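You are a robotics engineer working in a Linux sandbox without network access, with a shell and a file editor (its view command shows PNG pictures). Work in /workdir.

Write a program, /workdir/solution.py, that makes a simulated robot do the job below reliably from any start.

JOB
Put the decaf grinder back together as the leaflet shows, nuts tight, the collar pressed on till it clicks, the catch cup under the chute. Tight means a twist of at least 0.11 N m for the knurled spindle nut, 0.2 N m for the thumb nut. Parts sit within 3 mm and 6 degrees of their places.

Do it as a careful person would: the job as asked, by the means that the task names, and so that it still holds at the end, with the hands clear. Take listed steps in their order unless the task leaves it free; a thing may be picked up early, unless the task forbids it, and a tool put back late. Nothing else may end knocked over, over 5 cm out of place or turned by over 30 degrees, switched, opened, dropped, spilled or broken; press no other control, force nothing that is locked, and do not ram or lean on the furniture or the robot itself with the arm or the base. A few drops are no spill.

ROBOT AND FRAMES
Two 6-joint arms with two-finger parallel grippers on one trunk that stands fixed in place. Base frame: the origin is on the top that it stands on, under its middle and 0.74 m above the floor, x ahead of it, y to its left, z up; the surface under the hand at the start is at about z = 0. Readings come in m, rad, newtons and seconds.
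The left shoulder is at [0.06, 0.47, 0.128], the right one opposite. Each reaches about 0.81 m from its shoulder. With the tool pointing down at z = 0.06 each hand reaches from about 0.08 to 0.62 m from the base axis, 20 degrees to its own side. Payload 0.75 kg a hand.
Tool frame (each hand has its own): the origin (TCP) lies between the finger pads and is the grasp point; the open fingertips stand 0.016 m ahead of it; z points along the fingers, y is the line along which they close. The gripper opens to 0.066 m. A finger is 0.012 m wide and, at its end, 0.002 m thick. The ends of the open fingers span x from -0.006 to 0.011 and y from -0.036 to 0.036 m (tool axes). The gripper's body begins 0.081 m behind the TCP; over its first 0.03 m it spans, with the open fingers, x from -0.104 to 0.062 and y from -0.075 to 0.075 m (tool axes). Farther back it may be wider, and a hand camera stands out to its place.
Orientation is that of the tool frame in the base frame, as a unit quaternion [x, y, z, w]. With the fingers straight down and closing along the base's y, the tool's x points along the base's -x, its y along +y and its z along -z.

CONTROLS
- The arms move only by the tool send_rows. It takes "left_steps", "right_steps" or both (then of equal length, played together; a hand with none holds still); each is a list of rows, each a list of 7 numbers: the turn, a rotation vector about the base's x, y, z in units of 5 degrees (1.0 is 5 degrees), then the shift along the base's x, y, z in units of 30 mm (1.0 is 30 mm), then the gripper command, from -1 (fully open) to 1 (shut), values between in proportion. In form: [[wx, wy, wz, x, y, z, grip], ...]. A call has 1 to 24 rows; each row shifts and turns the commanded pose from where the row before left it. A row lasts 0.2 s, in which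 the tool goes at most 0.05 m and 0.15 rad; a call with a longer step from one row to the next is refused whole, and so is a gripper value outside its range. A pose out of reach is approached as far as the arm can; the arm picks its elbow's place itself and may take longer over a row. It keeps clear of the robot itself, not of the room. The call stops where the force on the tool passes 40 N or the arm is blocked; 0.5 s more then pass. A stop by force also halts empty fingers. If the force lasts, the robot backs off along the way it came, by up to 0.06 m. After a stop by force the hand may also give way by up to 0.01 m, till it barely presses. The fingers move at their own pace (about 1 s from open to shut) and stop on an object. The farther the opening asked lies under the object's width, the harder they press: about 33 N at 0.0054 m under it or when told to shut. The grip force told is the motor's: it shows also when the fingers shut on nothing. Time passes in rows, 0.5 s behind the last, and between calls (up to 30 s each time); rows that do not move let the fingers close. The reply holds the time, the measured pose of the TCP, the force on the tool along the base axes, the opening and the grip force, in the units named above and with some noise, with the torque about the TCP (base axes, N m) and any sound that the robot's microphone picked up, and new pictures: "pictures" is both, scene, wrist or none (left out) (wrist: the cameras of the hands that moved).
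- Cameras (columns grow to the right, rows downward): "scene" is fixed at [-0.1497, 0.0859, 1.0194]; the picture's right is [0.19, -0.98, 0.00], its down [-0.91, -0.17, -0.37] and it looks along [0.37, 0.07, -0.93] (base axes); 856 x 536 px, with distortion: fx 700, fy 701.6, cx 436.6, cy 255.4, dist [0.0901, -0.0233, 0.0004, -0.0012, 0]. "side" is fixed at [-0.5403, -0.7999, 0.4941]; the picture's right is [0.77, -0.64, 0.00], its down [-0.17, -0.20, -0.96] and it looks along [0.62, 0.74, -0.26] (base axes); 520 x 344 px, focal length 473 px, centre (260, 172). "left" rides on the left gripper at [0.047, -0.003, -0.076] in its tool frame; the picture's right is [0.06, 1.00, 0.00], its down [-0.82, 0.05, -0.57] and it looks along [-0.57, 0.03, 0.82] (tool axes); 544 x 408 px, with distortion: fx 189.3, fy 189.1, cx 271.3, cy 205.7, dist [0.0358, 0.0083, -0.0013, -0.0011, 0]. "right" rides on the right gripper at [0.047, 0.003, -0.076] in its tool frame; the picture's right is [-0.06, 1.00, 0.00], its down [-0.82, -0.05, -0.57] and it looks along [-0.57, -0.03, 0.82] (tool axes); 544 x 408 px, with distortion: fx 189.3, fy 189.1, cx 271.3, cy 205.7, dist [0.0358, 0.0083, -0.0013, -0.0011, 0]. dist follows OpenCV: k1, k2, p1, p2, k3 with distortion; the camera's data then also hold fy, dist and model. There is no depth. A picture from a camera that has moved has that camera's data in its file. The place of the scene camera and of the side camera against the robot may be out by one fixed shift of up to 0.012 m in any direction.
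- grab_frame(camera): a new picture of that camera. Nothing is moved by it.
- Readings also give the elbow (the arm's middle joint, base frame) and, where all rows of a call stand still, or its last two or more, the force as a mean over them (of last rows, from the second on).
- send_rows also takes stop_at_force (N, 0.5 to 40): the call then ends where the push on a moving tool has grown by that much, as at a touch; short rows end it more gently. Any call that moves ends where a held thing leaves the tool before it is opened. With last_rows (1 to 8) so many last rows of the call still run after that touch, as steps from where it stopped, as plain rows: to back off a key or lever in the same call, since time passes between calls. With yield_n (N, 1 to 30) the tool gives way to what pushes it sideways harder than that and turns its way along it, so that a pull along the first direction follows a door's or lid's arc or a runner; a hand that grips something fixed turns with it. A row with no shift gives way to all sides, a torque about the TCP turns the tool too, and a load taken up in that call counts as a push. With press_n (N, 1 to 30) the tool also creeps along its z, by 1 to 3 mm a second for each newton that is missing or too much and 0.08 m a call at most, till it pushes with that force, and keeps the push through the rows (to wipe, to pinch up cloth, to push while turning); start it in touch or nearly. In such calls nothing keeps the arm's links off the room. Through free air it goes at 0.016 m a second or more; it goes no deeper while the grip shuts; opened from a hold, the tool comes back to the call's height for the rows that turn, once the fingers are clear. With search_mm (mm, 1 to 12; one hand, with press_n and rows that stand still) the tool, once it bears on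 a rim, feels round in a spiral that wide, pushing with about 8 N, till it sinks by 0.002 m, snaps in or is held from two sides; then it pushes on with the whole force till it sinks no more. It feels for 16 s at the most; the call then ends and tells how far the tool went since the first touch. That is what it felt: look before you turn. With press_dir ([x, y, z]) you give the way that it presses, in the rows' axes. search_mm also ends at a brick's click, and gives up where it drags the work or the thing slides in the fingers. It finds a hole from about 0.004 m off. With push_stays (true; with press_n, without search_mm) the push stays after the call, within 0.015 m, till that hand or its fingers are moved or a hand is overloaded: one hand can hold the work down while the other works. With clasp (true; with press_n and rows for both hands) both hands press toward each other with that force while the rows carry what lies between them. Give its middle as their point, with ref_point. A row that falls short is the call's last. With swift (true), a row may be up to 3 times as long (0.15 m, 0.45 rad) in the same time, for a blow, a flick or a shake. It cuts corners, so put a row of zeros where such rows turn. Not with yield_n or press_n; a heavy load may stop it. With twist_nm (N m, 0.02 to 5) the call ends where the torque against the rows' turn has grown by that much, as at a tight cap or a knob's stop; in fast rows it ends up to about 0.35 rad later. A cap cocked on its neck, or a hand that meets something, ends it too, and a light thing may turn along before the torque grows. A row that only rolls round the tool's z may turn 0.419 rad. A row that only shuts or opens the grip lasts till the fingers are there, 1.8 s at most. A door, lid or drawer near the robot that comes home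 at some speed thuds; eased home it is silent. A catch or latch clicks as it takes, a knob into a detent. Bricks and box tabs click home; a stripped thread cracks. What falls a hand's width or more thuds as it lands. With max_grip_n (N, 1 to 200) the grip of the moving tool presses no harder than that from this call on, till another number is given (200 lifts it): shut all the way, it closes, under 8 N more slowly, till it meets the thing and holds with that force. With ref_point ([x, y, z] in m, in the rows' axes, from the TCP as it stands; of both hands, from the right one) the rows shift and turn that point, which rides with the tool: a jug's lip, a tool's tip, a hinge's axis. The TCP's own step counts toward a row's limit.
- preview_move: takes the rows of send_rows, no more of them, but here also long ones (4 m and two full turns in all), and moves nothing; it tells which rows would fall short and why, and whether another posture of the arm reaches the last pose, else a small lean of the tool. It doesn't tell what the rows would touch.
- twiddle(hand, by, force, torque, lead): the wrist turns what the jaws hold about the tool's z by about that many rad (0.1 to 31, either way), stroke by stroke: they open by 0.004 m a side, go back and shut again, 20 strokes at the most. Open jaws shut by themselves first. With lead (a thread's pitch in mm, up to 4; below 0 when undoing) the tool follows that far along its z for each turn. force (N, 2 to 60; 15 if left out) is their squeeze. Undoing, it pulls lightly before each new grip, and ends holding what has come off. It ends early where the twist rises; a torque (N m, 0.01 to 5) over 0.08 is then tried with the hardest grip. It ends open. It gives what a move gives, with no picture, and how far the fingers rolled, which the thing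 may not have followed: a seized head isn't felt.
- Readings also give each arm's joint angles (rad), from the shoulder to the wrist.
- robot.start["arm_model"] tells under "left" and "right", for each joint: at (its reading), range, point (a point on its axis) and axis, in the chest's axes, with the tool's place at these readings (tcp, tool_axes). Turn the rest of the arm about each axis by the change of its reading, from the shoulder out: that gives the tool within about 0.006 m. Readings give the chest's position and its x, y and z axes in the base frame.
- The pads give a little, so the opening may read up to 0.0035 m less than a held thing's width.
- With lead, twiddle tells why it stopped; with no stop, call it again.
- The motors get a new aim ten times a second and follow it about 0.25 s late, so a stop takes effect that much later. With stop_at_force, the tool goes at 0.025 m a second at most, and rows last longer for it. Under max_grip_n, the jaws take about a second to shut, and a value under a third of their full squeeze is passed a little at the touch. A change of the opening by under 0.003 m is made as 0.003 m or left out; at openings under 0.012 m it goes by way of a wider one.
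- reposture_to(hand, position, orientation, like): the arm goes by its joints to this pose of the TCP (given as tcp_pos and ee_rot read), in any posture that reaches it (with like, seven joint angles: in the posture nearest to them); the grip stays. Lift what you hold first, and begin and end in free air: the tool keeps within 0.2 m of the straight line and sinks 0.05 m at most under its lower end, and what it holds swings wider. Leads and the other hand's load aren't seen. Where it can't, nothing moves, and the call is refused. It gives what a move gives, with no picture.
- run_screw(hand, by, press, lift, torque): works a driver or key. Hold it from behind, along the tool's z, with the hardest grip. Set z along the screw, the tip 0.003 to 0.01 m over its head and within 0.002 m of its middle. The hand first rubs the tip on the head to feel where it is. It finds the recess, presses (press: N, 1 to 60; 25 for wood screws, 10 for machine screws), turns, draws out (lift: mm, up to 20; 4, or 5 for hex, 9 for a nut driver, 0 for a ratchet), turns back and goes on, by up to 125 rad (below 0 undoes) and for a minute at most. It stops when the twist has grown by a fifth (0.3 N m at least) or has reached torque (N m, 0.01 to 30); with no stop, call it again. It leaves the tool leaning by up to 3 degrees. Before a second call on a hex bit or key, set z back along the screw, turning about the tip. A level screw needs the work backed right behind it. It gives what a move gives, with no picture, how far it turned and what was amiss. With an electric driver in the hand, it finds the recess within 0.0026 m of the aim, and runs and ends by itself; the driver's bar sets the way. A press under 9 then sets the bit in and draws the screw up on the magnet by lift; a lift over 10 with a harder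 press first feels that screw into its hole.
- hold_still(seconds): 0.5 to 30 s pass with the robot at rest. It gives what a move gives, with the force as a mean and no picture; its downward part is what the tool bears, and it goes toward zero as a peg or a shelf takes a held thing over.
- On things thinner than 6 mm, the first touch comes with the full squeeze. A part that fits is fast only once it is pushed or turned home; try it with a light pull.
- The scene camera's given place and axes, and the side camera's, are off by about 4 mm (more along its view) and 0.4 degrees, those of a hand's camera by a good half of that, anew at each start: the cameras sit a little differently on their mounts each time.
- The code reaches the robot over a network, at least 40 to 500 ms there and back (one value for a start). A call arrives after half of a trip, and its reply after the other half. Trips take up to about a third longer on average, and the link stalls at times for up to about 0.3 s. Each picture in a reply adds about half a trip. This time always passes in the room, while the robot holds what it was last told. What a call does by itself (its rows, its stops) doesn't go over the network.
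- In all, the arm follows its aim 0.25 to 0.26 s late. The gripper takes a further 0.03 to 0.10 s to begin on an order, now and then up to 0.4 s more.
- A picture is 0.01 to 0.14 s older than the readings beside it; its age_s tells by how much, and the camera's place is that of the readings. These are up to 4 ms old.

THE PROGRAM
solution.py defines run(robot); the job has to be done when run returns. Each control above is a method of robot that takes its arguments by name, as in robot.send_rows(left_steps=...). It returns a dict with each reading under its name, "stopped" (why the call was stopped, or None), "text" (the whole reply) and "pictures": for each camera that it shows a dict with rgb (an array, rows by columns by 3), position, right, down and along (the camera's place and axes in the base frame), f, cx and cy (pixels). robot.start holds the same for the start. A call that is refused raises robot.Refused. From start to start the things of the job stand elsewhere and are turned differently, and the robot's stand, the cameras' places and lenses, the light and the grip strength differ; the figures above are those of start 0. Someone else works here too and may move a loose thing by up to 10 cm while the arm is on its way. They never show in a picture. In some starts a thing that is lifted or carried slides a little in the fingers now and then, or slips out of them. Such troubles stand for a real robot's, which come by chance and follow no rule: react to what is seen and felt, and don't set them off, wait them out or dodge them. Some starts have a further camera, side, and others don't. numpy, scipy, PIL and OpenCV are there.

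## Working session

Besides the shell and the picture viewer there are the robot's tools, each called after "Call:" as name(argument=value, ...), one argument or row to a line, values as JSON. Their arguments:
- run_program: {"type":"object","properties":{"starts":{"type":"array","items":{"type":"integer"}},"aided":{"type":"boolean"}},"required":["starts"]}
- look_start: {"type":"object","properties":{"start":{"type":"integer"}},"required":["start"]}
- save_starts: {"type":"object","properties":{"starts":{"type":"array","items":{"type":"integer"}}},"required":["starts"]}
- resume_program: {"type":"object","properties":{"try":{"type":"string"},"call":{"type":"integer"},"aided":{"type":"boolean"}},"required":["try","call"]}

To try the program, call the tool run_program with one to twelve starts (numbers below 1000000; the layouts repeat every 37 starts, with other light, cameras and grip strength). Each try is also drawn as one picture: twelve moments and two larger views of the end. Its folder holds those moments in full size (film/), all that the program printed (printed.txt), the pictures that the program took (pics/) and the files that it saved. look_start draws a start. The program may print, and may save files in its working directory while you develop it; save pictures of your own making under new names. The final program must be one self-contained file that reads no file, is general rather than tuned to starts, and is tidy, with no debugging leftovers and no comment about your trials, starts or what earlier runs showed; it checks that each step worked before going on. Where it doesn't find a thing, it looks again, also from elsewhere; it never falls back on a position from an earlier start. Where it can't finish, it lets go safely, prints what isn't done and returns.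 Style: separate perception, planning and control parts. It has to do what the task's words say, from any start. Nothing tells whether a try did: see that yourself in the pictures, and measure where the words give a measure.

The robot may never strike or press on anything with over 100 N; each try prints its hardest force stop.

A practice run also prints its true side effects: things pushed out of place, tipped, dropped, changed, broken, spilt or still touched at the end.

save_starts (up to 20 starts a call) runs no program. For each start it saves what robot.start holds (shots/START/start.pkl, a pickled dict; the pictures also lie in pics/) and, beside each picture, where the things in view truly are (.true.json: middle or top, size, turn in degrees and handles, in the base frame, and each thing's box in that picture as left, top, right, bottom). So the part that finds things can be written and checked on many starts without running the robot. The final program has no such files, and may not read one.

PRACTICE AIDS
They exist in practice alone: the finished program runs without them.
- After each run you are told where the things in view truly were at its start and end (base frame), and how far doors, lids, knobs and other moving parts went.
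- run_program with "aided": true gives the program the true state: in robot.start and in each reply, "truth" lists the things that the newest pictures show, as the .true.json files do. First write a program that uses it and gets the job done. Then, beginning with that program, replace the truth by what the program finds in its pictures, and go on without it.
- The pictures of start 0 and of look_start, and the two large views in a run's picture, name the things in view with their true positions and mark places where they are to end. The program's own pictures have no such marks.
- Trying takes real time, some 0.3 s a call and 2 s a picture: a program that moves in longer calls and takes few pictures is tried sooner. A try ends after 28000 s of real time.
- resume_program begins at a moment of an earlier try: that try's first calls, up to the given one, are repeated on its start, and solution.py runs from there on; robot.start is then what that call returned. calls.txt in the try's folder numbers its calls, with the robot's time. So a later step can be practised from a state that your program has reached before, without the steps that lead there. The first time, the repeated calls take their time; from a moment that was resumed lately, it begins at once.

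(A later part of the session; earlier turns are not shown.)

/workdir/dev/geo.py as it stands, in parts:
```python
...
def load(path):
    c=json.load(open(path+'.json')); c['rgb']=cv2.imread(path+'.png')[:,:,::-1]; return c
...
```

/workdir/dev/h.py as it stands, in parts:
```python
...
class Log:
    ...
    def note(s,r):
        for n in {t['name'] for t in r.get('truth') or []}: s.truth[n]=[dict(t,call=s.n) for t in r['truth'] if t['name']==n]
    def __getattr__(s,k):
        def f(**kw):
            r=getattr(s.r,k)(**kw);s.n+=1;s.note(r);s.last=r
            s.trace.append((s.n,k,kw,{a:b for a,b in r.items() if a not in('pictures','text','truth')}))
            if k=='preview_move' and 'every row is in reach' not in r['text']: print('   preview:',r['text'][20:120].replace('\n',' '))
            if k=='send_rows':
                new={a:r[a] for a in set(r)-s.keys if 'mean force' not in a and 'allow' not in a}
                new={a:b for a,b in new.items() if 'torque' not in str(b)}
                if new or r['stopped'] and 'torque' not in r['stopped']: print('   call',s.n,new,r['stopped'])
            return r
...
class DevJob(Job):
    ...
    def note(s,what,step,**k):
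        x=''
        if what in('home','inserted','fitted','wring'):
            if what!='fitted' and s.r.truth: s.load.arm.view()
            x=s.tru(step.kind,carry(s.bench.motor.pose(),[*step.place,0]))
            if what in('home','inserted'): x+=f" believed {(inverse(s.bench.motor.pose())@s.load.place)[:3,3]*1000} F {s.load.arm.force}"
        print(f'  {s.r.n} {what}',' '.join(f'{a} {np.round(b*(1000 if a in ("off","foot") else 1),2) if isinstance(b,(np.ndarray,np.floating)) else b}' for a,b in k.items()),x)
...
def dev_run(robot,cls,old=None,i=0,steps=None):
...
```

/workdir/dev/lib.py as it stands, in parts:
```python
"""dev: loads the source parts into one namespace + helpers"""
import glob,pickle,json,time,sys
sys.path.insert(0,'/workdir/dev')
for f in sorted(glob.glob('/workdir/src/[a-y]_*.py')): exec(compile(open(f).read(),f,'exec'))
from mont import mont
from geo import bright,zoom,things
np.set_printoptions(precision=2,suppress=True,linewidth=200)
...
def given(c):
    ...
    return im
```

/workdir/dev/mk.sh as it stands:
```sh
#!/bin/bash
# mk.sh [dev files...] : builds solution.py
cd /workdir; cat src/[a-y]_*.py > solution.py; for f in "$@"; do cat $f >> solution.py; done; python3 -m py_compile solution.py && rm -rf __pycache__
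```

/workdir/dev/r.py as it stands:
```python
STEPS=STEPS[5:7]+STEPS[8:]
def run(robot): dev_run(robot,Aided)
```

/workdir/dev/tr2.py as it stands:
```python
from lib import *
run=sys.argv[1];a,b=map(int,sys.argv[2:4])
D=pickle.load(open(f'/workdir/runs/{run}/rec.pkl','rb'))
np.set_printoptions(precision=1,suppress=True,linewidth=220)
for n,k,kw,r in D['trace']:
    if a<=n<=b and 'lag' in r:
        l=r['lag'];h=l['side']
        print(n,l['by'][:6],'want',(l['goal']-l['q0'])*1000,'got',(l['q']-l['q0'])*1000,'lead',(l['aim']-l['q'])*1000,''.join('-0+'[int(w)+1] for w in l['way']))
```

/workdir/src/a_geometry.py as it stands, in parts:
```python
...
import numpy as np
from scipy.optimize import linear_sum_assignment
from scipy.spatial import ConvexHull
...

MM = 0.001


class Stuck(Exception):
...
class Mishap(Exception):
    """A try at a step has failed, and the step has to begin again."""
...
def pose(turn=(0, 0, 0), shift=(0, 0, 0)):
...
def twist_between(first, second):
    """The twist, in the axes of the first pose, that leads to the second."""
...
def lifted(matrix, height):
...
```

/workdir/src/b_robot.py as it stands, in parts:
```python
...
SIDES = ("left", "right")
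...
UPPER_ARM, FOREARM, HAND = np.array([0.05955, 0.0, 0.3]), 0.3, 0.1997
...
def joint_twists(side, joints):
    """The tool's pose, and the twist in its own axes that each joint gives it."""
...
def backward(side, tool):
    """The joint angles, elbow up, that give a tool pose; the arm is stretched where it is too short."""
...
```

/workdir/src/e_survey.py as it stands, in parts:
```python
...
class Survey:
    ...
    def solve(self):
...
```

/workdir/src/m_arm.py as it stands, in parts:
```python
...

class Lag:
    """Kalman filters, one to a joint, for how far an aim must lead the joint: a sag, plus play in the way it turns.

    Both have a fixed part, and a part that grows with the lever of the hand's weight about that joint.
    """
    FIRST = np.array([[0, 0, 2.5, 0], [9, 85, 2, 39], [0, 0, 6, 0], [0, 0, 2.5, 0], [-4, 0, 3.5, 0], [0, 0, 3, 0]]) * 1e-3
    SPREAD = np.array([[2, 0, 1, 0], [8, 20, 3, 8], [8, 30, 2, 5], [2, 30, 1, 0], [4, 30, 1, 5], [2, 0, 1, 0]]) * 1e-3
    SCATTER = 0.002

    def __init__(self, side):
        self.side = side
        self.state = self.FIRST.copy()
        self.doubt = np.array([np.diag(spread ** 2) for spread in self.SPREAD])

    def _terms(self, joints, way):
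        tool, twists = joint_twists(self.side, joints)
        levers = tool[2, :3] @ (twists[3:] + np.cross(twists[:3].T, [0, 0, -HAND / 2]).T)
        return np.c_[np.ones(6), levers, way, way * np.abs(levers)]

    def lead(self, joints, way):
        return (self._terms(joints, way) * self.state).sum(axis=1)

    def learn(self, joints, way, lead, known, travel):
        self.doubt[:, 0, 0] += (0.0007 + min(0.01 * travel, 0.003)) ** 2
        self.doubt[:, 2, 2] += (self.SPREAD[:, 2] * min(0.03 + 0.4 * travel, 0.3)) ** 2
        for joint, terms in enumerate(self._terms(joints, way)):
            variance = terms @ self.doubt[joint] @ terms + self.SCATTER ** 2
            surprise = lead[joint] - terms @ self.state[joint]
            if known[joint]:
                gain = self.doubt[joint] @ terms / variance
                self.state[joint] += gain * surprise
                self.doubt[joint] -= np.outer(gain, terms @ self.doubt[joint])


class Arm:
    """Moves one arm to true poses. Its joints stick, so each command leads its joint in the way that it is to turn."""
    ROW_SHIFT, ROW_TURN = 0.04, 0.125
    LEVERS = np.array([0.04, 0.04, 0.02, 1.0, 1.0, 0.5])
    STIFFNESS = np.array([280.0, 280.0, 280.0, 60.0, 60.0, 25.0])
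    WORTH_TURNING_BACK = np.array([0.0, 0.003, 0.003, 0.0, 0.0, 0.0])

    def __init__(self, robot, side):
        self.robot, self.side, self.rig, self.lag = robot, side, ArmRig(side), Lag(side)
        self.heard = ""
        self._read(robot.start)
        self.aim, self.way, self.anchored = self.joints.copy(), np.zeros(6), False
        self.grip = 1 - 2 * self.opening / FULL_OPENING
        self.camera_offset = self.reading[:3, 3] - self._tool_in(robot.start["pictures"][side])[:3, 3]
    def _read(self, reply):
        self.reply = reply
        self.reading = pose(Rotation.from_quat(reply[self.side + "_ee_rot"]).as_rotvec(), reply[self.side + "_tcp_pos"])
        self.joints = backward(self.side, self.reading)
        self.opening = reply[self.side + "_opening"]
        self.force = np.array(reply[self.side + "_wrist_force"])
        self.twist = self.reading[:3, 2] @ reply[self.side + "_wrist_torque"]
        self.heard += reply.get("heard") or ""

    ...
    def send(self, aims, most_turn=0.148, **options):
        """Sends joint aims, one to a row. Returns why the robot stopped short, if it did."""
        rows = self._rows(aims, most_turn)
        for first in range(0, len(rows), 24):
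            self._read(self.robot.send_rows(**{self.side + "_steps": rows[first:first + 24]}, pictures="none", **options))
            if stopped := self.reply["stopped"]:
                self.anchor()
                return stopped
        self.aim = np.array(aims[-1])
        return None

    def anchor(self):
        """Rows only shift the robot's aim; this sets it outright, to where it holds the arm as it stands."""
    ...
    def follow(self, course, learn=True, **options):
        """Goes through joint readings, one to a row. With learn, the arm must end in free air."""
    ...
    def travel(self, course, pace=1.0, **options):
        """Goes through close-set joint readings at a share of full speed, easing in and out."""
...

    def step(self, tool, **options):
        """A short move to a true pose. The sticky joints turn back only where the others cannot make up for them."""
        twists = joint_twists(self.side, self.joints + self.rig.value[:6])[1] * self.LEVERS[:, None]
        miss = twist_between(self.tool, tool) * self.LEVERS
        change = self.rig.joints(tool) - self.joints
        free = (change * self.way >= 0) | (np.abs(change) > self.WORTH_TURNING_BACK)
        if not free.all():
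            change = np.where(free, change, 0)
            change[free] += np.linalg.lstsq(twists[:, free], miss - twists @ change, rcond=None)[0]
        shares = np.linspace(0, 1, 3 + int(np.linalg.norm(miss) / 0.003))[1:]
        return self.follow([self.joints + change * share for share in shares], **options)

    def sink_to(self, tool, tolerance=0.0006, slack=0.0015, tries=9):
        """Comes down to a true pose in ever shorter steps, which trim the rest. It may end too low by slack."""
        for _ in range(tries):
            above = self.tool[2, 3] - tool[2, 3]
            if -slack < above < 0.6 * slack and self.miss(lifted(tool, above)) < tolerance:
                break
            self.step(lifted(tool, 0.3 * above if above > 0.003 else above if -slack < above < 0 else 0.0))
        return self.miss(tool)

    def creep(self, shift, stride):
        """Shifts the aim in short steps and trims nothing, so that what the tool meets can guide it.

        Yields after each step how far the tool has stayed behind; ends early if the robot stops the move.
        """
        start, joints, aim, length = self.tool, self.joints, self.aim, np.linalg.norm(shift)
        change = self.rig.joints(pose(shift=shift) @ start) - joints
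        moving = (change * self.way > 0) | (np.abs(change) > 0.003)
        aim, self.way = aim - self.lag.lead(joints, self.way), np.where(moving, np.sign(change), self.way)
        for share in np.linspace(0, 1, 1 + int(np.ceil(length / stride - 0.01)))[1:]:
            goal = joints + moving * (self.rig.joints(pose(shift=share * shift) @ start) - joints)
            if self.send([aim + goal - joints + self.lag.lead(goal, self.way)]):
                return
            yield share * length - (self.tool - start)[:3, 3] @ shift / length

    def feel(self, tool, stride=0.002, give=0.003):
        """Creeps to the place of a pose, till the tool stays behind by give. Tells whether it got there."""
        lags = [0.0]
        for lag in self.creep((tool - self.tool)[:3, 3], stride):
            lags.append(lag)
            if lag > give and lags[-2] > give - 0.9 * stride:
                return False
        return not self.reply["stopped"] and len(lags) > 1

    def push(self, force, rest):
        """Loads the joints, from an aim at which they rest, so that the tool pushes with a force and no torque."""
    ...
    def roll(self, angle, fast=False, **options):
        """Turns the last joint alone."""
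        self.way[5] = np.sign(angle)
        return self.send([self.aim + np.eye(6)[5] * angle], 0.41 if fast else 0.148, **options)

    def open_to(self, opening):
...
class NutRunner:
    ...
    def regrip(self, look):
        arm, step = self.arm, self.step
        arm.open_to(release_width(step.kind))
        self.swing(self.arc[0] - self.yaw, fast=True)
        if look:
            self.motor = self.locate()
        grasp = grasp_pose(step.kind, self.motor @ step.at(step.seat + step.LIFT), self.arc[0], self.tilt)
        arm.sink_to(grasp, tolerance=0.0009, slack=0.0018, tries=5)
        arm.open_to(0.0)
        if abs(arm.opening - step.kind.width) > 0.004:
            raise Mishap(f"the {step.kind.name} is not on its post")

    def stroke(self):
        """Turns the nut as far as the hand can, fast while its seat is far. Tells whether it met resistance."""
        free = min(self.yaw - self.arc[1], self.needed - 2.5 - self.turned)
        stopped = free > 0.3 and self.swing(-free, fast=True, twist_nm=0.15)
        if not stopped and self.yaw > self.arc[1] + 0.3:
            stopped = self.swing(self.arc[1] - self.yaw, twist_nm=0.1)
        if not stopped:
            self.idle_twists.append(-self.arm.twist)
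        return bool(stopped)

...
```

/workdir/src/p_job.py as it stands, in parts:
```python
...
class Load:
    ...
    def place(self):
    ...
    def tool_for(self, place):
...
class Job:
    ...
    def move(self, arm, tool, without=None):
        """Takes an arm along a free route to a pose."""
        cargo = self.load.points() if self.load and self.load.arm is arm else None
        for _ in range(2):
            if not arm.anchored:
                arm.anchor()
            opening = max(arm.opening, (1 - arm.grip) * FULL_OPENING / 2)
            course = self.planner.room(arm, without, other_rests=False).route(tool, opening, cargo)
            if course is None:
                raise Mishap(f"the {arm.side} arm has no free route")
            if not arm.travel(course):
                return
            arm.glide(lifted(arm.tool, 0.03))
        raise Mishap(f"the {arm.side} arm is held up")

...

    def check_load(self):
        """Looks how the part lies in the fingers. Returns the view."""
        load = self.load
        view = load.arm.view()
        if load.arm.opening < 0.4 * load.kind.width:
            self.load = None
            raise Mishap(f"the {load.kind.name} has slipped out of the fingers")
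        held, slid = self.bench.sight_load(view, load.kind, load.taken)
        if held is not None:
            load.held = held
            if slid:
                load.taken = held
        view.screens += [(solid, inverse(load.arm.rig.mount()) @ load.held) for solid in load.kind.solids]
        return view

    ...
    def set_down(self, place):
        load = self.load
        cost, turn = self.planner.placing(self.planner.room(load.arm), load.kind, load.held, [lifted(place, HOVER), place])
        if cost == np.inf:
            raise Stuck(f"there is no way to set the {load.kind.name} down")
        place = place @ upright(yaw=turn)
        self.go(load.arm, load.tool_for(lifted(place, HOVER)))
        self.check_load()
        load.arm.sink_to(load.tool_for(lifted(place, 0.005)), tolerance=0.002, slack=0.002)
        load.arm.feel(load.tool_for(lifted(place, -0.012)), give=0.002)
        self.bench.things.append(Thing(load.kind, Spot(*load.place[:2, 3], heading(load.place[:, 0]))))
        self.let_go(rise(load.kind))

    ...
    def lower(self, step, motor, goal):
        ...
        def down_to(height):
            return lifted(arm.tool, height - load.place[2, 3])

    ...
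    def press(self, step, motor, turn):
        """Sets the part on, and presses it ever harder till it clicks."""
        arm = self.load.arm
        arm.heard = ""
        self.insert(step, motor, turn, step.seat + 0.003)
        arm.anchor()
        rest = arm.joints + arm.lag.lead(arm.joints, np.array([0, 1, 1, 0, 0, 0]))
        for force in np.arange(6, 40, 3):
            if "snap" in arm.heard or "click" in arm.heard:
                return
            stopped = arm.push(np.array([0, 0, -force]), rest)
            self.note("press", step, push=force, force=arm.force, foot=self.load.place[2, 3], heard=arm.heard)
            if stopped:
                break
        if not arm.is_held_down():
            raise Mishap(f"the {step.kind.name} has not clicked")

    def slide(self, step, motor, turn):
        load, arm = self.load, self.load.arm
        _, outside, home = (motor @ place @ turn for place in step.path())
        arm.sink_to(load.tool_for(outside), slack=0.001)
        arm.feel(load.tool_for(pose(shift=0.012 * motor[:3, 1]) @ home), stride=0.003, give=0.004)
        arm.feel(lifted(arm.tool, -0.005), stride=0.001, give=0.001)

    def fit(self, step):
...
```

```bash
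cd /workdir; python3 dev/tr.py 025_start2 82 92; python3 - <<'E'
p='src/m_arm.py';s=open(p).read()
s=s.replace('''        return self.send([self.aim + np.eye(6)[5] * angle], 0.41 if fast else 0.148, **options)
''','''        angles = np.linspace(0, angle, 2 + int(abs(angle) / (0.4 if fast else 0.145)))[1:]
        return self.send(self.aim + np.outer(angles, np.eye(6)[5]), 0.41, **options)
''')
s=s.replace('''            if stopped := self.reply["stopped"]:
                self.anchor()
                return stopped
        self.aim = np.array(aims[-1])
        return None
''','''            if self.reply["stopped"] or "out of reach" in self.reply["text"]:
                self.anchor()
                return True
        self.aim = np.array(aims[-1])
        return False
''').replace("Returns why the robot stopped short, if it did.","Tells whether the robot stopped short.")
s=s.replace('''        lags = [0.0]
        for lag in self.creep((tool - self.tool)[:3, 3], stride):
            lags.append(lag)
            if lag > give and lags[-2] > give - 0.9 * stride:
                return False
        return not self.reply["stopped"] and len(lags) > 1
''','''        shift = (tool - self.tool)[:3, 3]
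        start, joints, length = self.tool, self.joints, np.linalg.norm(shift)
        change = self.rig.joints(pose(shift=shift) @ start) - joints
        moving = (change * self.way > 0) | (np.abs(change) > 0.003)
        rest = self.aim - self.lag.lead(joints, self.way)
        self.way, lags = np.where(moving, np.sign(change), self.way), [0.0]
        for share in np.linspace(0, 1, 1 + int(np.ceil(length / stride - 0.01)))[1:]:
            change = moving * (self.rig.joints(pose(shift=share * shift) @ start) - joints)
            stopped = self.send([rest + change + self.lag.lead(joints + change, self.way)])
            lags.append(share * length - (self.tool - start)[:3, 3] @ shift / length)
            if stopped or lags[-1] > give and lags[-2] > give - 0.9 * stride:
                return False
        return True
''')
a=s.index("    def creep(");b=s.index("    def feel(")
s=s[:a]+s[b:]
s=s.replace('''    def feel(self, tool, stride=0.002, give=0.003):
        """Creeps to the place of a pose, till the tool stays behind by give. Tells whether it got there."""
        shift = (tool - self.tool)[:3, 3]
''','''    def feel(self, shift, stride=0.002, give=0.003):
        """Shifts the aim in short steps, till the tool stays behind by give. Tells whether it went the whole way.

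        Nothing is trimmed on the way, so that what the tool meets can guide it.
        """
''')
s=s.replace('''        arm.sink_to(grasp, tolerance=0.0009, slack=0.0018, tries=5)
        arm.open_to(0.0)
        if abs(arm.opening - step.kind.width) > 0.004:
''','''        if arm.sink_to(grasp, tolerance=0.0009, slack=0.0018, tries=5) < 0.004:
            arm.open_to(0.0)
        if abs(arm.opening - step.kind.width) > 0.004:
''')
s=s.replace("return bool(stopped)","return stopped")
open(p,'w').write(s)
p='src/p_job.py';s=open(p).read()
s=s.replace("load.arm.feel(load.tool_for(lifted(place, -0.012)), give=0.002)","load.arm.feel(0.017 * DOWN, give=0.002)")
s=s.replace("return lifted(arm.tool, height - load.place[2, 3])","return (load.place[2, 3] - height) * DOWN")
s=s.replace("arm.push(np.array([0, 0, -force]), rest)","arm.push(force * DOWN, rest)")
s=s.replace('''        arm.feel(load.tool_for(pose(shift=0.012 * motor[:3, 1]) @ home), stride=0.003, give=0.004)
        arm.feel(lifted(arm.tool, -0.005), stride=0.001, give=0.001)
''','''        for share in (0.4, 0.7, 0.9, 1.0):
            arm.step(load.tool_for(outside + share * (home - outside)), learn=False)
            self.check_load()
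            self.note("home", step)
        arm.feel(0.012 * motor[:3, 1], stride=0.002, give=0.004)
        self.note("home", step)
        arm.feel(0.005 * DOWN, stride=0.001, give=0.001)
''')
open(p,'w').write(s)
p='src/a_geometry.py';s=open(p).read()
s=s.replace("MM = 0.001\n","MM = 0.001\nDOWN = np.array([0.0, 0.0, -1.0])\n",1)
open(p,'w').write(s)
p='dev/h.py';s=open(p).read()
s=s.replace("and 'allow' not in a}","and 'allow' not in a and 'so far' not in a}").replace("print('   call',s.n,new,r['stopped'])","print('   call',s.n,str(new)[:170])")
open(p,'w').write(s)
E
dev/mk.sh dev/h.py dev/r.py
```

```text
82 send_rows 1 cmd [ 0.02  0.   -1.72] local [-56.97  35.34 132.82] axis [ 3. -2.] F [-3.3, 2.7, 3.8] open 0.0238 
83 send_rows 1 cmd [ 0.02  0.   -1.72] local [-56.97  35.34 132.82] axis [ 3. -2.] F [1.7, 0.1, 9.7] open 0.0238 
84 send_rows 1 cmd [ 0.02  0.   -1.72] local [-56.96  35.34 132.74] axis [3. 1.] F [2.4, 0.0, 14.1] open 0.0238 
85 send_rows 10 cmd [0. 0. 0.] local [-54.4   35.51 131.81] axis [12.  8.] F [-1.8, -1.3, -2.5] open 0.0235 stopped in row 4 (left hand): the torque grew by the amount asked; the commanded pose is now the measured one
86 reposture_to 1 cmd [0 0 0] local [-54.41  35.51 131.82] axis [10.  6.] F [0.3, -0.9, -1.8] open 0.0235 
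87 reposture_to 1 cmd [0 0 0] local [-54.41  35.51 131.82] axis [10.  6.] F [0.5, -1.2, -2.0] open 0.0235 
88 send_rows 5 cmd [0. 0. 0.] local [-54.42  35.5  131.9 ] axis [12.  5.] F [-2.4, 1.8, -10.5] open 0.0235 
89 reposture_to 1 cmd [0 0 0] local [-54.32  35.5  131.9 ] axis [12.  5.] F [1.0, -1.4, -3.9] open 0.0235 
91 send_rows 1 cmd [0. 0. 0.] local [-53.94  35.18 131.98] axis [13.  3.] F [-0.1, -0.4, -1.7] open 0.0345 
92 send_rows 4 cmd [ 4.61 -0.61 -5.55] local [-53.76  38.36 132.42] axis [14. 12.] F [-7.0, 6.0, -1.6] open 0.0345 
```

Call:
run_program(
  starts=[2],
  aided=true,
)

```text
start 2: the program ran to its end; ended at 306 s after 212 calls; force stops 0; side effects: gr ring is still touched; picture: runs/026_start2/film.png
truly, at the start (base frame, m): grinder motor middle [0.342, 0.158, 0.078], turned -90.0 degrees; brass bearing middle [0.251, 0.371, 0.004], turned -10.0 degrees; sweeper middle [0.275, 0.428, 0.005], turned 105.0 degrees; cone burr middle [0.169, 0.171, 0.01], turned -99.0 degrees; red bush middle [0.183, 0.397, 0.005], turned 159.0 degrees; burr housing middle [0.438, 0.397, 0.017], turned -84.0 degrees; ring burr middle [0.522, 0.058, 0.014], turned 73.0 degrees; bean hopper middle [0.173, -0.192, 0.038], turned 158.0 degrees; knobbed lid middle [0.495, -0.124, 0.014], turned 12.0 degrees; catch cup middle [0.384, -0.006, 0.029], turned 75.0 degrees; knurled spindle nut middle [0.191, 0.453, 0.006], turned -166.0 degrees; thumb nut middle [0.306, -0.249, 0.007], turned -4.0 degrees; thumb nut middle [0.173, 0.086, 0.007], turned 2.0 degrees; grind collar middle [0.299, -0.129, 0.015], turned 8.0 degrees; grinder leaflet middle [0.612, 0.364, 0.133], turned -90.0 degrees; tap handle middle [0.275, -0.43, 0.07],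 turned 90.0 degrees
truly, at the end (base frame, m): grinder motor middle [0.341, 0.159, 0.078], turned -89.0 degrees; brass bearing middle [0.251, 0.371, 0.004], turned -10.0 degrees; sweeper middle [0.275, 0.428, 0.005], turned 105.0 degrees; cone burr middle [0.169, 0.171, 0.01], turned -99.0 degrees; red bush middle [0.183, 0.397, 0.005], turned 159.0 degrees; burr housing middle [0.372, 0.16, 0.117], turned -89.0 degrees; ring burr middle [0.373, 0.161, 0.14], turned 76.0 degrees; bean hopper middle [0.173, -0.192, 0.038], turned 158.0 degrees; knobbed lid middle [0.495, -0.124, 0.014], turned 12.0 degrees; catch cup middle [0.384, -0.006, 0.029], turned 75.0 degrees; knurled spindle nut middle [0.191, 0.453, 0.006], turned -166.0 degrees; thumb nut middle [0.306, -0.249, 0.007], turned -4.0 degrees; thumb nut middle [0.371, 0.226, 0.115], turned 154.0 degrees; grind collar middle [0.299, -0.129, 0.015], turned 8.0 degrees; tap handle middle [0.275, -0.43, 0.07], turned 90.0 degrees; tap handle middle [0.335, -0.43, 0.07], turned 90.0 degrees
3.4 -3.3 13.2]
  75 fitted off [-0.63 -0.29 -0.15] quality 0.7200000286102295 true local [-1. 31.] z [0.1, 0.134] tilt 0 yaw -89.0 (age 0)
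== thumb nut call 75 real 70s
  78 plan left cost 1.2 yaw -1.31 tilt 0.0 None at [173.78  88.93  34.91] [[0.306, -0.249, 0.007], [0.173, 0.086, 0.007]]
  87 load q 0.82 s 2 [21.3  5.1 -0.2  0.  -0.   0.3] 0.024
  90 load q 0.84 s 1 [12.2  1.7  1.   0.1 -0.1  0.3] 0.024
  92 load q 0.79 s 2 [-16.3  -3.6  -0.1   0.5  -1.   -1. ] 0.024
  99 try free False foot 115.43 force [-0.5  1.4 11.8] 
   104 engage True turned 4.9 12s
  105 inserted arc [ 2.04 -3.36] true local [-66.4  32.2] z [0.115, 0.129] tilt 0 yaw -118.0 (age 0) believed [-66.22  30.23 114.22] F [ 5.6 -4.2  3.1]
   112 stroke 10.2 twist -0.03 False 3s
   117 stroke 15.6 twist -0.00 False 4s
   124 stroke 21.0 twist -0.05 False 4s
   131 stroke 26.4 twist -0.04 False 4s
   138 stroke 31.8 twist -0.03 False 5s
   144 stroke 37.2 twist -0.01 False 9s
   150 stroke 37.9 twist -0.02 True 5s
   152 wring [0.   0.29 0.33] 0.0246 2s
  153 home  true local [-66.5  31.2] z [0.108, 0.122] tilt 0 yaw 154.0 (age 0) believed [-66.77  30.99 110.6 ] F [ 4.2 -3.9  3. ]
  157 fitted off [0.97 0.   1.09] quality 0.7300000190734863 true local [-66.5  31.2] z [0.108, 0.122] tilt 0 yaw 154.0 (age 0)
== ring burr call 157 real 180s
  160 plan left cost 1.1 yaw -0.79 tilt 0.2 None at [ 522.52   61.85 1274.09] [[0.522, 0.058, 0.014]]
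Trying again: the fingers did not get hold of the ring burr.
  182 plan left cost 1.1 yaw -0.79 tilt 0.2 None at [ 522.67   61.93 1274.09] [[0.522, 0.058, 0.014]]
  197 load q 0.83 s 1 [-0.4  4.9 17.6 -0.2 -0.   0.7] 0.0484
  199 load q 0.87 s 3 [-19.1  11.7   5.9  -0.3  -0.3   0.6] 0.0484
  201 load q 0.81 s 1 [ 0.3  4.5 17.3 -0.2 -0.1  0.6] 0.0484
~~^^^^^^^^^^^^^^^^^^^^^^^^^^^^^^
  File "solution.py", line 1652, in insert
    if self.lower(step, motor, goal) and (takes is None or takes(motor)):
       ~~~~~~~~~~^^^^^^^^^^^^^^^^^^^
  File "solution.py", line 1632, in lower
    arm.glide(down_to(goal + 0.006), pace=0.25, learn=False)
    ~~~~~~~~~^^^^^^^^^^^^^^^^^^^^^^^^^^^^^^^^^^^^^^^^^^^^^^^
  File "solution.py", line 1252, in glide
    twist = twist_between(start, tool)
  File "solution.py", line 64, in twist_between
    step = inverse(first) @ second
           ~~~~~~~~~~~~~~~^~~~~~~~
ValueError: matmul: Input operand 1 has a mismatch in its core dimension 0, with gufunc signature (n?,k),(k,m?)->(n?,m?) (size 3 is different from 4)

calls 212 real 231s
```

```bash
cd /workdir; sed -i 's/arm.glide(down_to(goal + 0.006), pace=0.25, learn=False)/arm.glide(pose(shift=down_to(goal + 0.006)) @ arm.tool, pace=0.25, learn=False)/' src/p_job.py; cut -c1-190 runs/026_start2/printed.txt | head -12; python3 dev/tr2.py 026_start2 160 178;  python3 dev/tr.py 026_start2 160 178
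```

```text
== burr housing call 17 real 19s
  20 plan left cost 0.1 yaw -0.66 tilt 0.0 None at [  436.96   401.   -1457.93] [[0.438, 0.397, 0.017]]
  30 load q 0.82 s 0 [ 4.   0.3 -0.2  0.2  0.3 -0.1] 0.0565
   call 31 {'stopped in row 5 (left hand)': 'the held thing left the tool; the commanded pose is now the measured one'}
Trying again: the burr housing has slipped out of the fingers.
  40 plan left cost 0.1 yaw -0.64 tilt 0.0 None at [  448.79   402.54 -1437.19] [[0.449, 0.4, 0.017]]
  49 load q 0.85 s 0 [ 4.1 -0.2 -3.   0.2  0.2 -0.4] 0.0565
  51 load q 0.83 s 0 [ 3.3  1.1 -3.5  0.2  0.2 -0.5] 0.0565
  53 load q 0.82 s 0 [ 5.4  2.  -3.7  0.2  0.2 -0.5] 0.0565
  70 try free True foot 99.85 force [ 3.4 -3.3 13.2] 
  71 home  true local [-1. 31.] z [0.1, 0.134] tilt 0 yaw -89.0 (age 0) believed [-0.12 31.06 99.87] F [ 3.4 -3.3 13.2]
  75 fitted off [-0.63 -0.29 -0.15] quality 0.7200000286102295 true local [-1. 31.] z [0.1, 0.134] tilt 0 yaw -89.0 (age 0)
161 travel want [ -5.8  21.4  27.1  -0.1 -49.5   3.2] got [ -8.8   5.9  54.2   3.  -70.5   4.8] lead [ -2.9   4.1 -19.6  -0.6   8.    3.4] -+++-+
163 step want [  3.3  23.4 -29.5  -3.9  15.6  -1.4] got [ -1.   18.8 -21.8   0.9  13.7  -4.5] lead [  4.2   2.1 -28.7  -5.8   8.8   3.2] ++--+-
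164 step want [ 4.3  5.4 -2.  -4.7 -4.6  3. ] got [  3.6  13.8 -19.4  -7.9   3.5   5. ] lead [ 2.6 -8.8 -8.  -0.9 -8.5  3.2] ++---+
165 step want [ 0.7 -8.4 17.5  3.2 -8.1 -2. ] got [  0.7 -18.   30.    0.8 -22.9  -1.2] lead [  2.2 -45.7 -17.8   3.4  11.1   0. ] +-++--
166 step want [  0.    9.7 -12.6   2.4  14.8  -0.8] got [ 0.5  7.7 -9.6  5.5 17.4 -5.4] lead [  1.7  -0.2 -24.4  -1.    7.9   5.1] ++-++-
167 step want [ -0.2  17.6  -6.2  -3.2 -14.9   4.6] got [  0.   24.9 -22.4   0.1  -0.9   6.2] lead [  1.7  -8.8  -6.5  -6.1 -12.6   3.9] ++---+
168 step want [ -0.2  -6.2  21.8  -3.2 -20.8  -1.7] got [ -0.1  -5.9  22.9  -2.3 -24.5  -1.1] lead [  1.9 -50.3  -8.1  -5.2  -0.3   1.1] +-+---
169 step want [-0.   0.   2.1 -0.9  0.  -0.7] got [ 0.1  0.3 -1.6 -0.1  1.3  0.2] lead [  1.7 -50.6  -3.8  -5.5  -1.6   0.6] +-+---
170 step want [-0.2 -0.1  3.2 -0.9 -0.9 -0.9] got [-0.  -0.9  0.4 -0.5 -1.5 -0.7] lead [  1.8 -49.2  -3.3  -5.3  -2.    1.3] +-+---
171 step want [-0.1  0.   4.6 -0.4 -0.8 -0.2] got [-0.1  0.3 -2.  -0.   1.6 -0. ] lead [  1.9 -49.6   1.4  -5.4  -4.9   1.2] +-+---
172 step want [-0.   0.   5.9 -0.4 -1.9 -0.2] got [-0.3 -0.2  0.2 -1.7  0.8 -1.8] lead [  2.2 -49.4   2.6  -3.6  -5.9   3.1] +-+---
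173 step want [ 0.3  0.   6.1  1.4 -3.   1.7] got [ 0.2 -1.1  1.7 -0.  -0.7  0.2] lead [  2.2 -48.3   3.    0.6  -6.5   6.1] +-++-+
174 step want [ 0.   0.   6.5  1.4 -4.2  1.5] got [ 0.6 -1.4  6.9 -2.  -4.9  0.6] lead [  1.6 -46.9  -0.4   3.3  -4.2   6.1] +-++-+
175 step want [-0.6  3.2 -4.   3.4  3.8  0.9] got [0.3 3.  1.3 5.6 6.4 2. ] lead [  1.3  -4.2 -15.8  -1.    1.6   4.5] ++-+++
177 travel want [ -1.  -50.2 -29.2  -0.2  79.3   0.5] got [ -0.4 -48.1 -24.   -1.7  76.4   4.5] lead [ -2.8 -51.4 -18.    1.3   6.1   1.2] ---+++
178 travel want [ -727.6 -1399.4  1218.9   -13.    372.3    56. ] got [ -727.1 -1390.7  1213.2   -15.9   374.3    60.9] lead [ -3.1 -20.9   2.1  -1.2   2.3   0.3] --+-++
161 send_rows 5 cmd [  5.79   2.13 -20.17] local [101.54 175.62  56.86] axis [152. 142.] F [2.3, -2.5, 4.0] open 0.0636 
163 send_rows 3 cmd [-0.17 -3.74 -0.43] local [101.63 176.33  52.24] axis [146. 133.] F [-16.6, 14.2, -2.1] open 0.0636 
164 send_rows 3 cmd [ 1.27 -1.92 -1.6 ] local [103.69 177.59  50.21] axis [143. 140.] F [-8.6, 8.1, 0.1] open 0.0636 
165 send_rows 3 cmd [-1.04 -0.65 27.19] local [103.8  176.85  52.  ] axis [150. 147.] F [18.9, -15.6, 0.8] open 0.0636 
166 send_rows 3 cmd [ -2.02   1.39 -27.89] local [103.48 174.49  49.85] axis [144. 132.] F [-16.5, 13.8, -2.6] open 0.0636 
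167 send_rows 4 cmd [ 3.64 -1.76 -7.73] local [105.44 176.61  42.14] axis [143. 131.] F [-12.9, 11.4, 0.1] open 0.0636 
168 send_rows 3 cmd [ 1.05 -0.51 22.61] local [105.28 177.27  38.97] axis [146. 138.] F [10.8, -9.7, -1.7] open 0.0636 
169 send_rows 2 cmd [-0.36  0.4  -0.96] local [105.38 177.27  39.27] axis [146. 138.] F [11.1, -8.0, -1.9] open 0.0636 
170 send_rows 2 cmd [ 0.17 -0.06 -0.47] local [105.5  177.56  39.77] axis [147. 139.] F [5.1, -4.5, -3.1] open 0.0636 
171 send_rows 2 cmd [-0.2   0.21 -0.87] local [105.5  177.67  40.17] axis [147. 139.] F [6.8, -4.9, -2.1] open 0.0636 
172 send_rows 2 cmd [-0.17  0.15 -0.48] local [105.01 177.89  40.19] axis [146. 140.] F [16.8, -14.4, -0.1] open 0.0636 
173 send_rows 3 cmd [-0.78 -0.61 -0.64] local [105.   177.69  40.29] axis [146. 140.] F [16.3, -13.4, -0.2] open 0.0636 
174 send_rows 2 cmd [-0.22  0.04 -1.08] local [104.7  177.39  39.01] axis [144. 141.] F [16.8, -14.6, 0.2] open 0.0636 
175 send_rows 3 cmd [ -2.18   1.48 -23.98] local [104.39 175.21  36.46] axis [141. 129.] F [-15.9, 13.5, -1.1] open 0.0636 
176 send_rows 1 cmd [0. 0. 0.] local [104.5  175.2   36.47] axis [142. 131.] F [-15.4, 13.4, -1.2] open 0.0636 
177 send_rows 6 cmd [-2.91  5.55 63.99] local [ 99.86 170.82  71.08] axis [138. 129.] F [0.9, -0.6, -4.1] open 0.0636 
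178 send_rows 20 cmd [-259.88  401.66  163.85] local [-310.41  -72.02  269.94] axis [-3. -5.] F [8.0, -1.0, 4.0] open 0.0636 
```

```bash
cd /workdir; cat > dev/k4.py <<'E'
from lib import *
np.set_printoptions(precision=1,suppress=True,linewidth=220)
D=pickle.load(open('/workdir/runs/026_start2/rec.pkl','rb'));E=[]
for n,k,kw,r in D['trace']:
    if 'lag' in r and r['lag']['side']=='left' and 'left_joint angles' in r:
        l=r['lag'];j=np.array(r['left_joint angles'])[[0,1,3,4,5,6]];E.append(np.r_[j-l['q'],l['q'][2]])
        if 160<=n<=177: print(n,'q3 %.3f'%l['q'][2],'read-q',(j-l['q'])*1000,'aim-read',(l['aim']-j)*1000,''.join('-0+'[int(w)+1] for w in l['way']))
E=np.array(E);print(E.mean(0)*1000,E.std(0)*1000)
E
python3 dev/k4.py
```

```text
161 q3 0.724 read-q [-0.3  0.4  0.3  2.4  0.6 -1.4] aim-read [ -2.6   3.7 -20.   -3.    7.4   4.8] -+++-+
163 q3 0.702 read-q [ 0.9  2.7 -4.1 -1.4  3.3  0.3] aim-read [  3.3  -0.6 -24.6  -4.4   5.5   2.8] ++--+-
164 q3 0.683 read-q [-0.7 -0.1 -0.6 -0.4  1.8 -1.7] aim-read [  3.3  -8.8  -7.3  -0.5 -10.2   4.9] ++---+
165 q3 0.713 read-q [ 0.6  2.  -3.7 -1.3  3.7 -0.5] aim-read [  1.6 -47.6 -14.2   4.7   7.5   0.5] +-++--
166 q3 0.703 read-q [ 0.1 -0.7  1.9  0.2  0.3 -0.1] aim-read [  1.6   0.5 -26.3  -1.2   7.6   5.2] ++-++-
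167 q3 0.681 read-q [ 0.1  0.4  0.3  0.1  1.2 -2.3] aim-read [  1.6  -9.1  -6.8  -6.2 -13.8   6.3] ++---+
168 q3 0.704 read-q [ 0.3  1.3 -3.6 -0.6  2.7 -1.2] aim-read [  1.6 -51.5  -4.4  -4.5  -3.    2.4] +-+---
169 q3 0.702 read-q [ 0.1  1.  -2.1 -0.6  1.5 -1.5] aim-read [  1.6 -51.5  -1.7  -4.9  -3.    2.1] +-+---
170 q3 0.702 read-q [ 0.2  1.9 -2.4 -0.1  2.9 -0.7] aim-read [  1.6 -51.1  -0.8  -5.2  -5.    2.1] +-+---
171 q3 0.700 read-q [ 0.3 -0.4 -0.5 -0.   1.3 -0.7] aim-read [  1.6 -49.1   1.8  -5.3  -6.2   2. ] +-+---
172 q3 0.701 read-q [ 0.6 -0.3 -0.6 -2.3  0.5  1.1] aim-read [  1.6 -49.1   3.2  -1.3  -6.5   2. ] +-+---
173 q3 0.702 read-q [ 0.3  0.8 -0.4 -2.3  1.2  0.9] aim-read [  1.9 -49.1   3.4   2.9  -7.6   5.1] +-++-+
174 q3 0.709 read-q [-0.2  0.2 -2.3 -0.3  3.1  0.3] aim-read [  1.9 -47.1   1.8   3.6  -7.2   5.8] +-++-+
175 q3 0.711 read-q [ 1.4  1.2 -0.6  0.1 -0.3 -1.7] aim-read [ -0.1  -5.4 -15.2  -1.1   1.8   6.2] ++-+++
177 q3 0.691 read-q [-0.5  0.3 -2.6  2.5  2.3 -1.5] aim-read [ -2.3 -51.7 -15.4  -1.1   3.8   2.7] ---+++
[   0.3    0.1   -0.2   -0.3    0.6   -0.6 1356.2] [  0.9   1.2   1.8   1.1   1.7   1.5 484.2]
```

```bash
cd /workdir; cat > dev/k5.py <<'E'
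from lib import *
np.set_printoptions(precision=1,suppress=True,linewidth=220)
for run in sys.argv[1:]:
  D=pickle.load(open(f'/workdir/runs/{run}/rec.pkl','rb'))
  for side in SIDES:
    R=[];lg=Lag(side)
    for n,k,kw,r in D['trace']:
        if 'lag' in r and r['lag']['side']==side and r['lag']['ok'] and k=='send_rows':
            l=r['lag'];j=np.array(r[side+'_joint angles'])[[0,1,3,4,5,6]]
            R.append((n,j,l['aim']-j,lg._terms(j,l['way']),np.abs(l['goal']-l['q0'])>.002,l['by']=='travel'))
    if len(R)<25:continue
    n,q,y,X,kn,tr=map(np.array,zip(*R));res=np.zeros_like(y)
    print(run,side,len(R))
    for a in range(6):
        m=kn[:,a]&(q[:,2]>1.0);w=np.ones(m.sum())
        for it in range(5):
            A=X[m,a]*w[:,None];c=np.linalg.solve(A.T@A+np.diag([1e-6,1e-3,1e-6,1e-3]),A.T@(y[m,a]*w));res[:,a]=y[:,a]-X[:,a]@c;w=1/np.sqrt(1+(res[m,a]/.003)**2)
        print(' j',a+1,c*1000,'mad by q3',[round(1480*np.median(np.abs(res[kn[:,a]&(q[:,2]>lo)&(q[:,2]<=hi),a])),1) if (kn[:,a]&(q[:,2]>lo)&(q[:,2]<=hi)).any() else None for lo,hi in((0,.8),(.8,1),(1,1.3),(1.3,1.7),(1.7,2.2),(2.2,3))].__repr__().replace('np.float64',''))
    if run==sys.argv[-1]:
      for i in np.where(q[:,2]<1.0)[0][:45]: print(n[i],round(q[i,2],2),res[i]*1000,kn[i]*1,tr[i])
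E
python3 dev/k5.py 024_start0 026_start2
```

```text
024_start0 left 239
 j 1 [-0.5 -0.   2.9 -0. ] mad by q3 [(1.3), (1.9), (2.1), (2.1), (2.8), (3.7)]
 j 2 [ 7.  61.6  7.6 20. ] mad by q3 [(11.5), (3.8), (5.0), (4.1), (3.7), (3.8)]
 j 3 [  5.5  48.7   9.6 -11.4] mad by q3 [(21.9), (4.8), (9.7), (4.0), (4.6), (3.5)]
 j 4 [ 0.8  0.8  2.5 42.5] mad by q3 [(3.8), (2.1), (1.0), (3.2), (2.5), (2.9)]
 j 5 [ -0.2 -14.6   4.9 -33.2] mad by q3 [(16.4), (6.7), (9.7), (4.2), (3.0), (5.2)]
 j 6 [ 1.7 -0.   3.2 -0. ] mad by q3 [(3.7), (3.1), (2.9), (3.0), (3.9), (8.4)]
026_start2 left 90
 j 1 [ 0.3 -0.   2.7 -0. ] mad by q3 [(0.5), (2.1), (2.9), (1.3), (1.9), None]
 j 2 [10.6 77.7 13.8 11.7] mad by q3 [(13.9), (0.8), (2.2), (1.6), (3.1), None]
 j 3 [-14.  -29.2   2.4  14.2] mad by q3 [(13.9), (7.6), (1.1), (3.5), (2.6), None]
 j 4 [  0.7 -10.5   2.3  -9. ] mad by q3 [(4.3), (5.9), (2.8), (3.4), (1.2), None]
 j 5 [ -0.4 -41.    4.1  14.6] mad by q3 [(6.3), (8.4), (4.3), (4.1), (2.3), None]
 j 6 [ 0.7  0.   2.4 -0. ] mad by q3 [(2.9), (4.0), (2.4), (3.3), (3.7), None]
6 0.94 [ 1.4 -0.5  5.2 -4.  -5.7 -2.7] [1 1 1 1 1 1] True
159 0.67 [-6.   6.4 -0.8 -0.8 -5.1  3.4] [1 1 1 1 1 1] True
161 0.72 [ -0.1  18.3 -22.3  -5.8  11.3   1.7] [1 1 1 0 1 1] True
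163 0.7 [  0.3  14.1 -12.9  -2.9   0.8   4.5] [1 1 1 1 1 0] False
164 0.68 [ 0.3  6.1  4.4  1.1 -6.3  1.7] [1 1 0 1 1 1] False
165 0.71 [ -1.4   8.7 -16.5   1.8  11.4   2.2] [0 1 1 1 1 1] False
166 0.7 [ -1.4  15.2 -14.6  -4.    2.8   6.9] [0 1 1 1 1 0] False
167 0.68 [-1.4  5.8  5.  -4.7 -9.9  3.1] [0 1 1 1 1 1] False
168 0.7 [-1.4  5.  -6.7 -3.   0.9  4. ] [0 1 1 1 1 0] False
169 0.7 [-1.4  5.  -4.  -3.3  0.9  3.7] [0 0 1 0 0 0] False
170 0.7 [-1.4  5.4 -3.1 -3.6 -1.1  3.7] [0 0 1 0 0 0] False
171 0.7 [-1.4  7.4 -0.4 -3.8 -2.3  3.6] [0 0 1 0 0 0] False
172 0.7 [-1.4  7.4  1.   0.2 -2.6  3.6] [0 0 1 0 0 0] False
173 0.7 [-1.1  7.4  1.1  0.  -3.7  2. ] [0 0 1 0 1 0] False
174 0.71 [-1.1  9.4 -0.4  0.7 -3.3  2.7] [0 0 1 0 1 0] False
175 0.71 [-3.1  9.4 -3.5 -4.  -2.9  3.1] [0 1 1 1 1 0] False
177 0.69 [ 0.2  4.2 -3.7 -4.  -0.9 -0.4] [0 1 1 0 1 0] True
181 0.66 [ -1.3  17.3  11.3  -4.4 -11.6   4.2] [1 1 1 1 1 1] True
183 0.72 [  3.2  17.  -18.2  -2.9  10.3   5.3] [1 1 1 1 1 0] True
185 0.7 [-0.3  9.3 -7.2 -1.5 -4.5 -0.4] [1 1 1 0 1 1] False
186 0.7 [-2.3  9.7 -4.9 -1.5  4.8  0.6] [0 1 0 0 1 0] False
187 0.72 [  0.9  12.  -13.8  -2.9   4.9   2.9] [1 1 1 0 1 0] False
188 0.71 [ -0.1  12.  -10.   -2.7   4.2  -2.1] [0 0 1 0 1 0] False
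189 0.71 [  1.9  14.5 -12.3  -2.7   2.5   1.4] [0 1 1 0 1 1] False
190 0.71 [ 1.9 10.  -8.5 -2.7  1.9  0.8] [0 1 0 0 1 1] False
191 0.71 [  0.8  10.  -10.4  -2.7   2.7   6.4] [0 0 1 0 1 0] False
192 0.69 [ -0.4   7.9   7.6  -2.9 -10.6   3.1] [0 1 0 0 0 1] False
193 0.7 [  2.2   5.9 -10.8  -3.    2.3   4.3] [0 1 1 0 1 1] False
194 0.7 [ 0.2  7.6 -9.4  1.  -2.7 -1.3] [1 0 1 0 0 1] False
196 0.68 [ -1.8   2.8 -18.2   2.1   5.6   2.3] [0 1 1 0 1 0] True
```

```bash
cd /workdir; python3 - <<'E'
p='src/m_arm.py';s=open(p).read()
a=s.index("class Lag:");b=s.index("class Arm:")
s=s[:a]+'''class Lag:
    """A Kalman filter for how far an aim must lead each joint: a sag, plus play in the way that it turns.

    Both have a fixed part, and a part that grows with the lever of the hand's weight about that joint.
    """
    FIRST = np.array([[0, 0, 2.8, 0], [9, 75, 8, 22], [0, 0, 6, 0], [0, 0, 2.5, 0], [-1, 0, 4, 0], [0, 0, 2.8, 0]]) * 1e-3
    SPREAD = np.array([[2, 0, 1, 0], [8, 20, 3, 8], [8, 30, 2, 5], [2, 30, 1, 0], [4, 30, 1, 5], [2, 0, 1, 0]]) * 1e-3
    JOINT_SCATTER, TOOL_SCATTER = 0.001, np.array([0.002] * 3 + [0.0005] * 3)

    def __init__(self, side):
        self.side = side
        self.state, self.doubt = self.FIRST.flatten(), np.diag(self.SPREAD.flatten() ** 2)

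    def _terms(self, joints, way):
        tool, twists = joint_twists(self.side, joints)
        levers = tool[2, :3] @ (twists[3:] + np.cross(twists[:3].T, [0, 0, -HAND / 2]).T)
        return block_diag(*np.c_[np.ones(6), levers, way, way * np.abs(levers)])

    def lead(self, joints, way):
        return self._terms(joints, way) @ self.state

    def learn(self, joints, way, lead, known, travel):
        """Takes in the lead of the joints that are known to have turned, after a move of some length."""
        drift = self.SPREAD * [0, 0, min(0.03 + 0.4 * travel, 0.3), 0]
        drift[:, 0] = 0.0007 + min(0.01 * travel, 0.003)
        self.doubt += np.diag(drift.flatten() ** 2)
        terms = self._terms(joints, way)[known]
        scatter = (np.linalg.pinv(joint_twists(self.side, joints)[1]) * self.TOOL_SCATTER)[known]
        variance = terms @ self.doubt @ terms.T + scatter @ scatter.T + self.JOINT_SCATTER ** 2 * np.eye(len(terms))
        gain = self.doubt @ terms.T @ np.linalg.inv(variance)
        self.state += gain @ (lead[known] - terms @ self.state)
        self.doubt -= gain @ terms @ self.doubt


'''+s[b:]
s=s.replace('''        self.joints = backward(self.side, self.reading)
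''','''        self.joints = np.delete(reply[self.side + "_joint angles"], 2)
        tool, twists = joint_twists(self.side, self.joints)
        self.joints += np.linalg.pinv(twists[3:]) @ twist_between(tool, self.reading)[3:]
''')
a=s.index("    def step(");b=s.index("    def sink_to(")
s=s[:a]+'''    def step(self, tool, **options):
        """A short move to a true pose. The sticky joints turn back only where the others cannot make up for them."""
        twists = joint_twists(self.side, self.joints + self.rig.value[:6])[1] * self.LEVERS[:, None]
        miss = twist_between(self.tool, tool) * self.LEVERS

        def cost(change):
            return np.linalg.norm(miss - twists @ change) + self.TURNING_BACK @ (change * self.way < 0)

        choices = [twists * [1, shoulder, elbow, 1, 1, 1] for shoulder, elbow in product((0, 1), repeat=2)]
        change = min((np.linalg.solve(used.T @ used + 0.012 ** 2 * np.eye(6), used.T @ miss) for used in choices), key=cost)
        shares = np.linspace(0, 1, 3 + int(np.linalg.norm(miss) / 0.003))[1:]
        return self.follow([self.joints + change * share for share in shares], **options)

'''+s[b:]
s=s.replace("    WORTH_TURNING_BACK = np.array([0.0, 0.003, 0.003, 0.0, 0.0, 0.0])","    TURNING_BACK = np.array([0.0, 0.9, 0.4, 0.0, 0.0, 0.0]) * MM")
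open(p,'w').write(s)
p='src/a_geometry.py';s=open(p).read()
s=s.replace("from scipy.optimize","from scipy.linalg import block_diag\nfrom scipy.optimize")
open(p,'w').write(s)
p='src/p_job.py';s=open(p).read()
s=s.replace('''            if not arm.travel(course):
                return
''','''            if not arm.travel(course):
                return
            self.check_hold()
''')
s=s.replace('''    def check_load(self):''','''    def check_hold(self):
        load = self.load
        if load and load.arm.opening < 0.4 * load.kind.width:
            self.load = None
            raise Mishap(f"the {load.kind.name} has slipped out of the fingers")

    def check_load(self):''').replace('''        if load.arm.opening < 0.4 * load.kind.width:
            self.load = None
            raise Mishap(f"the {load.kind.name} has slipped out of the fingers")
        held,''','''        self.check_hold()
        held,''')
open(p,'w').write(s)
E
cat > dev/k6.py <<'E'
from lib import *
np.set_printoptions(precision=2,suppress=True,linewidth=220)
# replay the lag filter: predicted vs real, as a miss of the tool
for run in sys.argv[1:]:
  D=pickle.load(open(f'/workdir/runs/{run}/rec.pkl','rb'))
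  for side in SIDES:
    lg=Lag(side);E=[];F=[]
    for n,k,kw,r in D['trace']:
        if 'lag' in r and r['lag']['side']==side and r['lag']['ok'] and k=='send_rows':
            l=r['lag'];j=np.delete(r[side+'_joint angles'],2);T,J=joint_twists(side,j);d=T[:3,:3].T@(r[side+'_tcp_pos']-T[:3,3]);F.append(d);j=j+np.linalg.pinv(J[3:])@d
            kn=np.abs(l['goal']-l['q0'])>8e-4;e=(l['aim']-j-lg.lead(j,l['way']))*kn
            E.append(np.r_[T[:3,:3]@(J@e)[3:]*1000,j[2],l['by']=='travel']);lg.learn(j,l['way'],l['aim']-j,kn,np.abs(j-l['q0']).max())
    if not E:continue
    E=np.array(E);print(run,side,len(E),'fk',np.mean(F,0)*1000,np.std(F,0)*1000)
    for nm,m in(('step',E[:,4]==0),('travel',E[:,4]==1),('far step',(E[:,4]==0)&(E[:,3]<.9))):
        if m.any():print('  ',nm,m.sum(),np.sqrt((E[m,:3]**2).mean(0)))
E
python3 dev/k6.py 024_start0 026_start2; cat > dev/r.py <<'E'
STEPS=STEPS[5:6]+STEPS[8:]
def run(robot): dev_run(robot,Aided)
E
dev/mk.sh dev/h.py dev/r.py
```

```text
024_start0 left 239 fk [-0.07 -0.03  0.04] [0.26 0.29 0.29]
   step 158 [0.63 0.56 0.94]
   travel 81 [0.76 0.79 1.  ]
   far step 17 [0.85 0.8  2.33]
024_start0 right 22 fk [-0.12  0.02  0.  ] [0.23 0.28 0.31]
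   step 11 [0.49 0.42 0.44]
   travel 11 [0.4  1.19 2.  ]
026_start2 left 90 fk [-0.12  0.04 -0.02] [0.24 0.35 0.32]
   step 54 [0.67 0.66 1.33]
   travel 36 [0.92 0.85 3.4 ]
   far step 23 [0.88 0.74 1.84]
026_start2 right 1 fk [-0.1  -0.12 -0.09] [0. 0. 0.]
   travel 1 [0.84 1.37 1.45]
```

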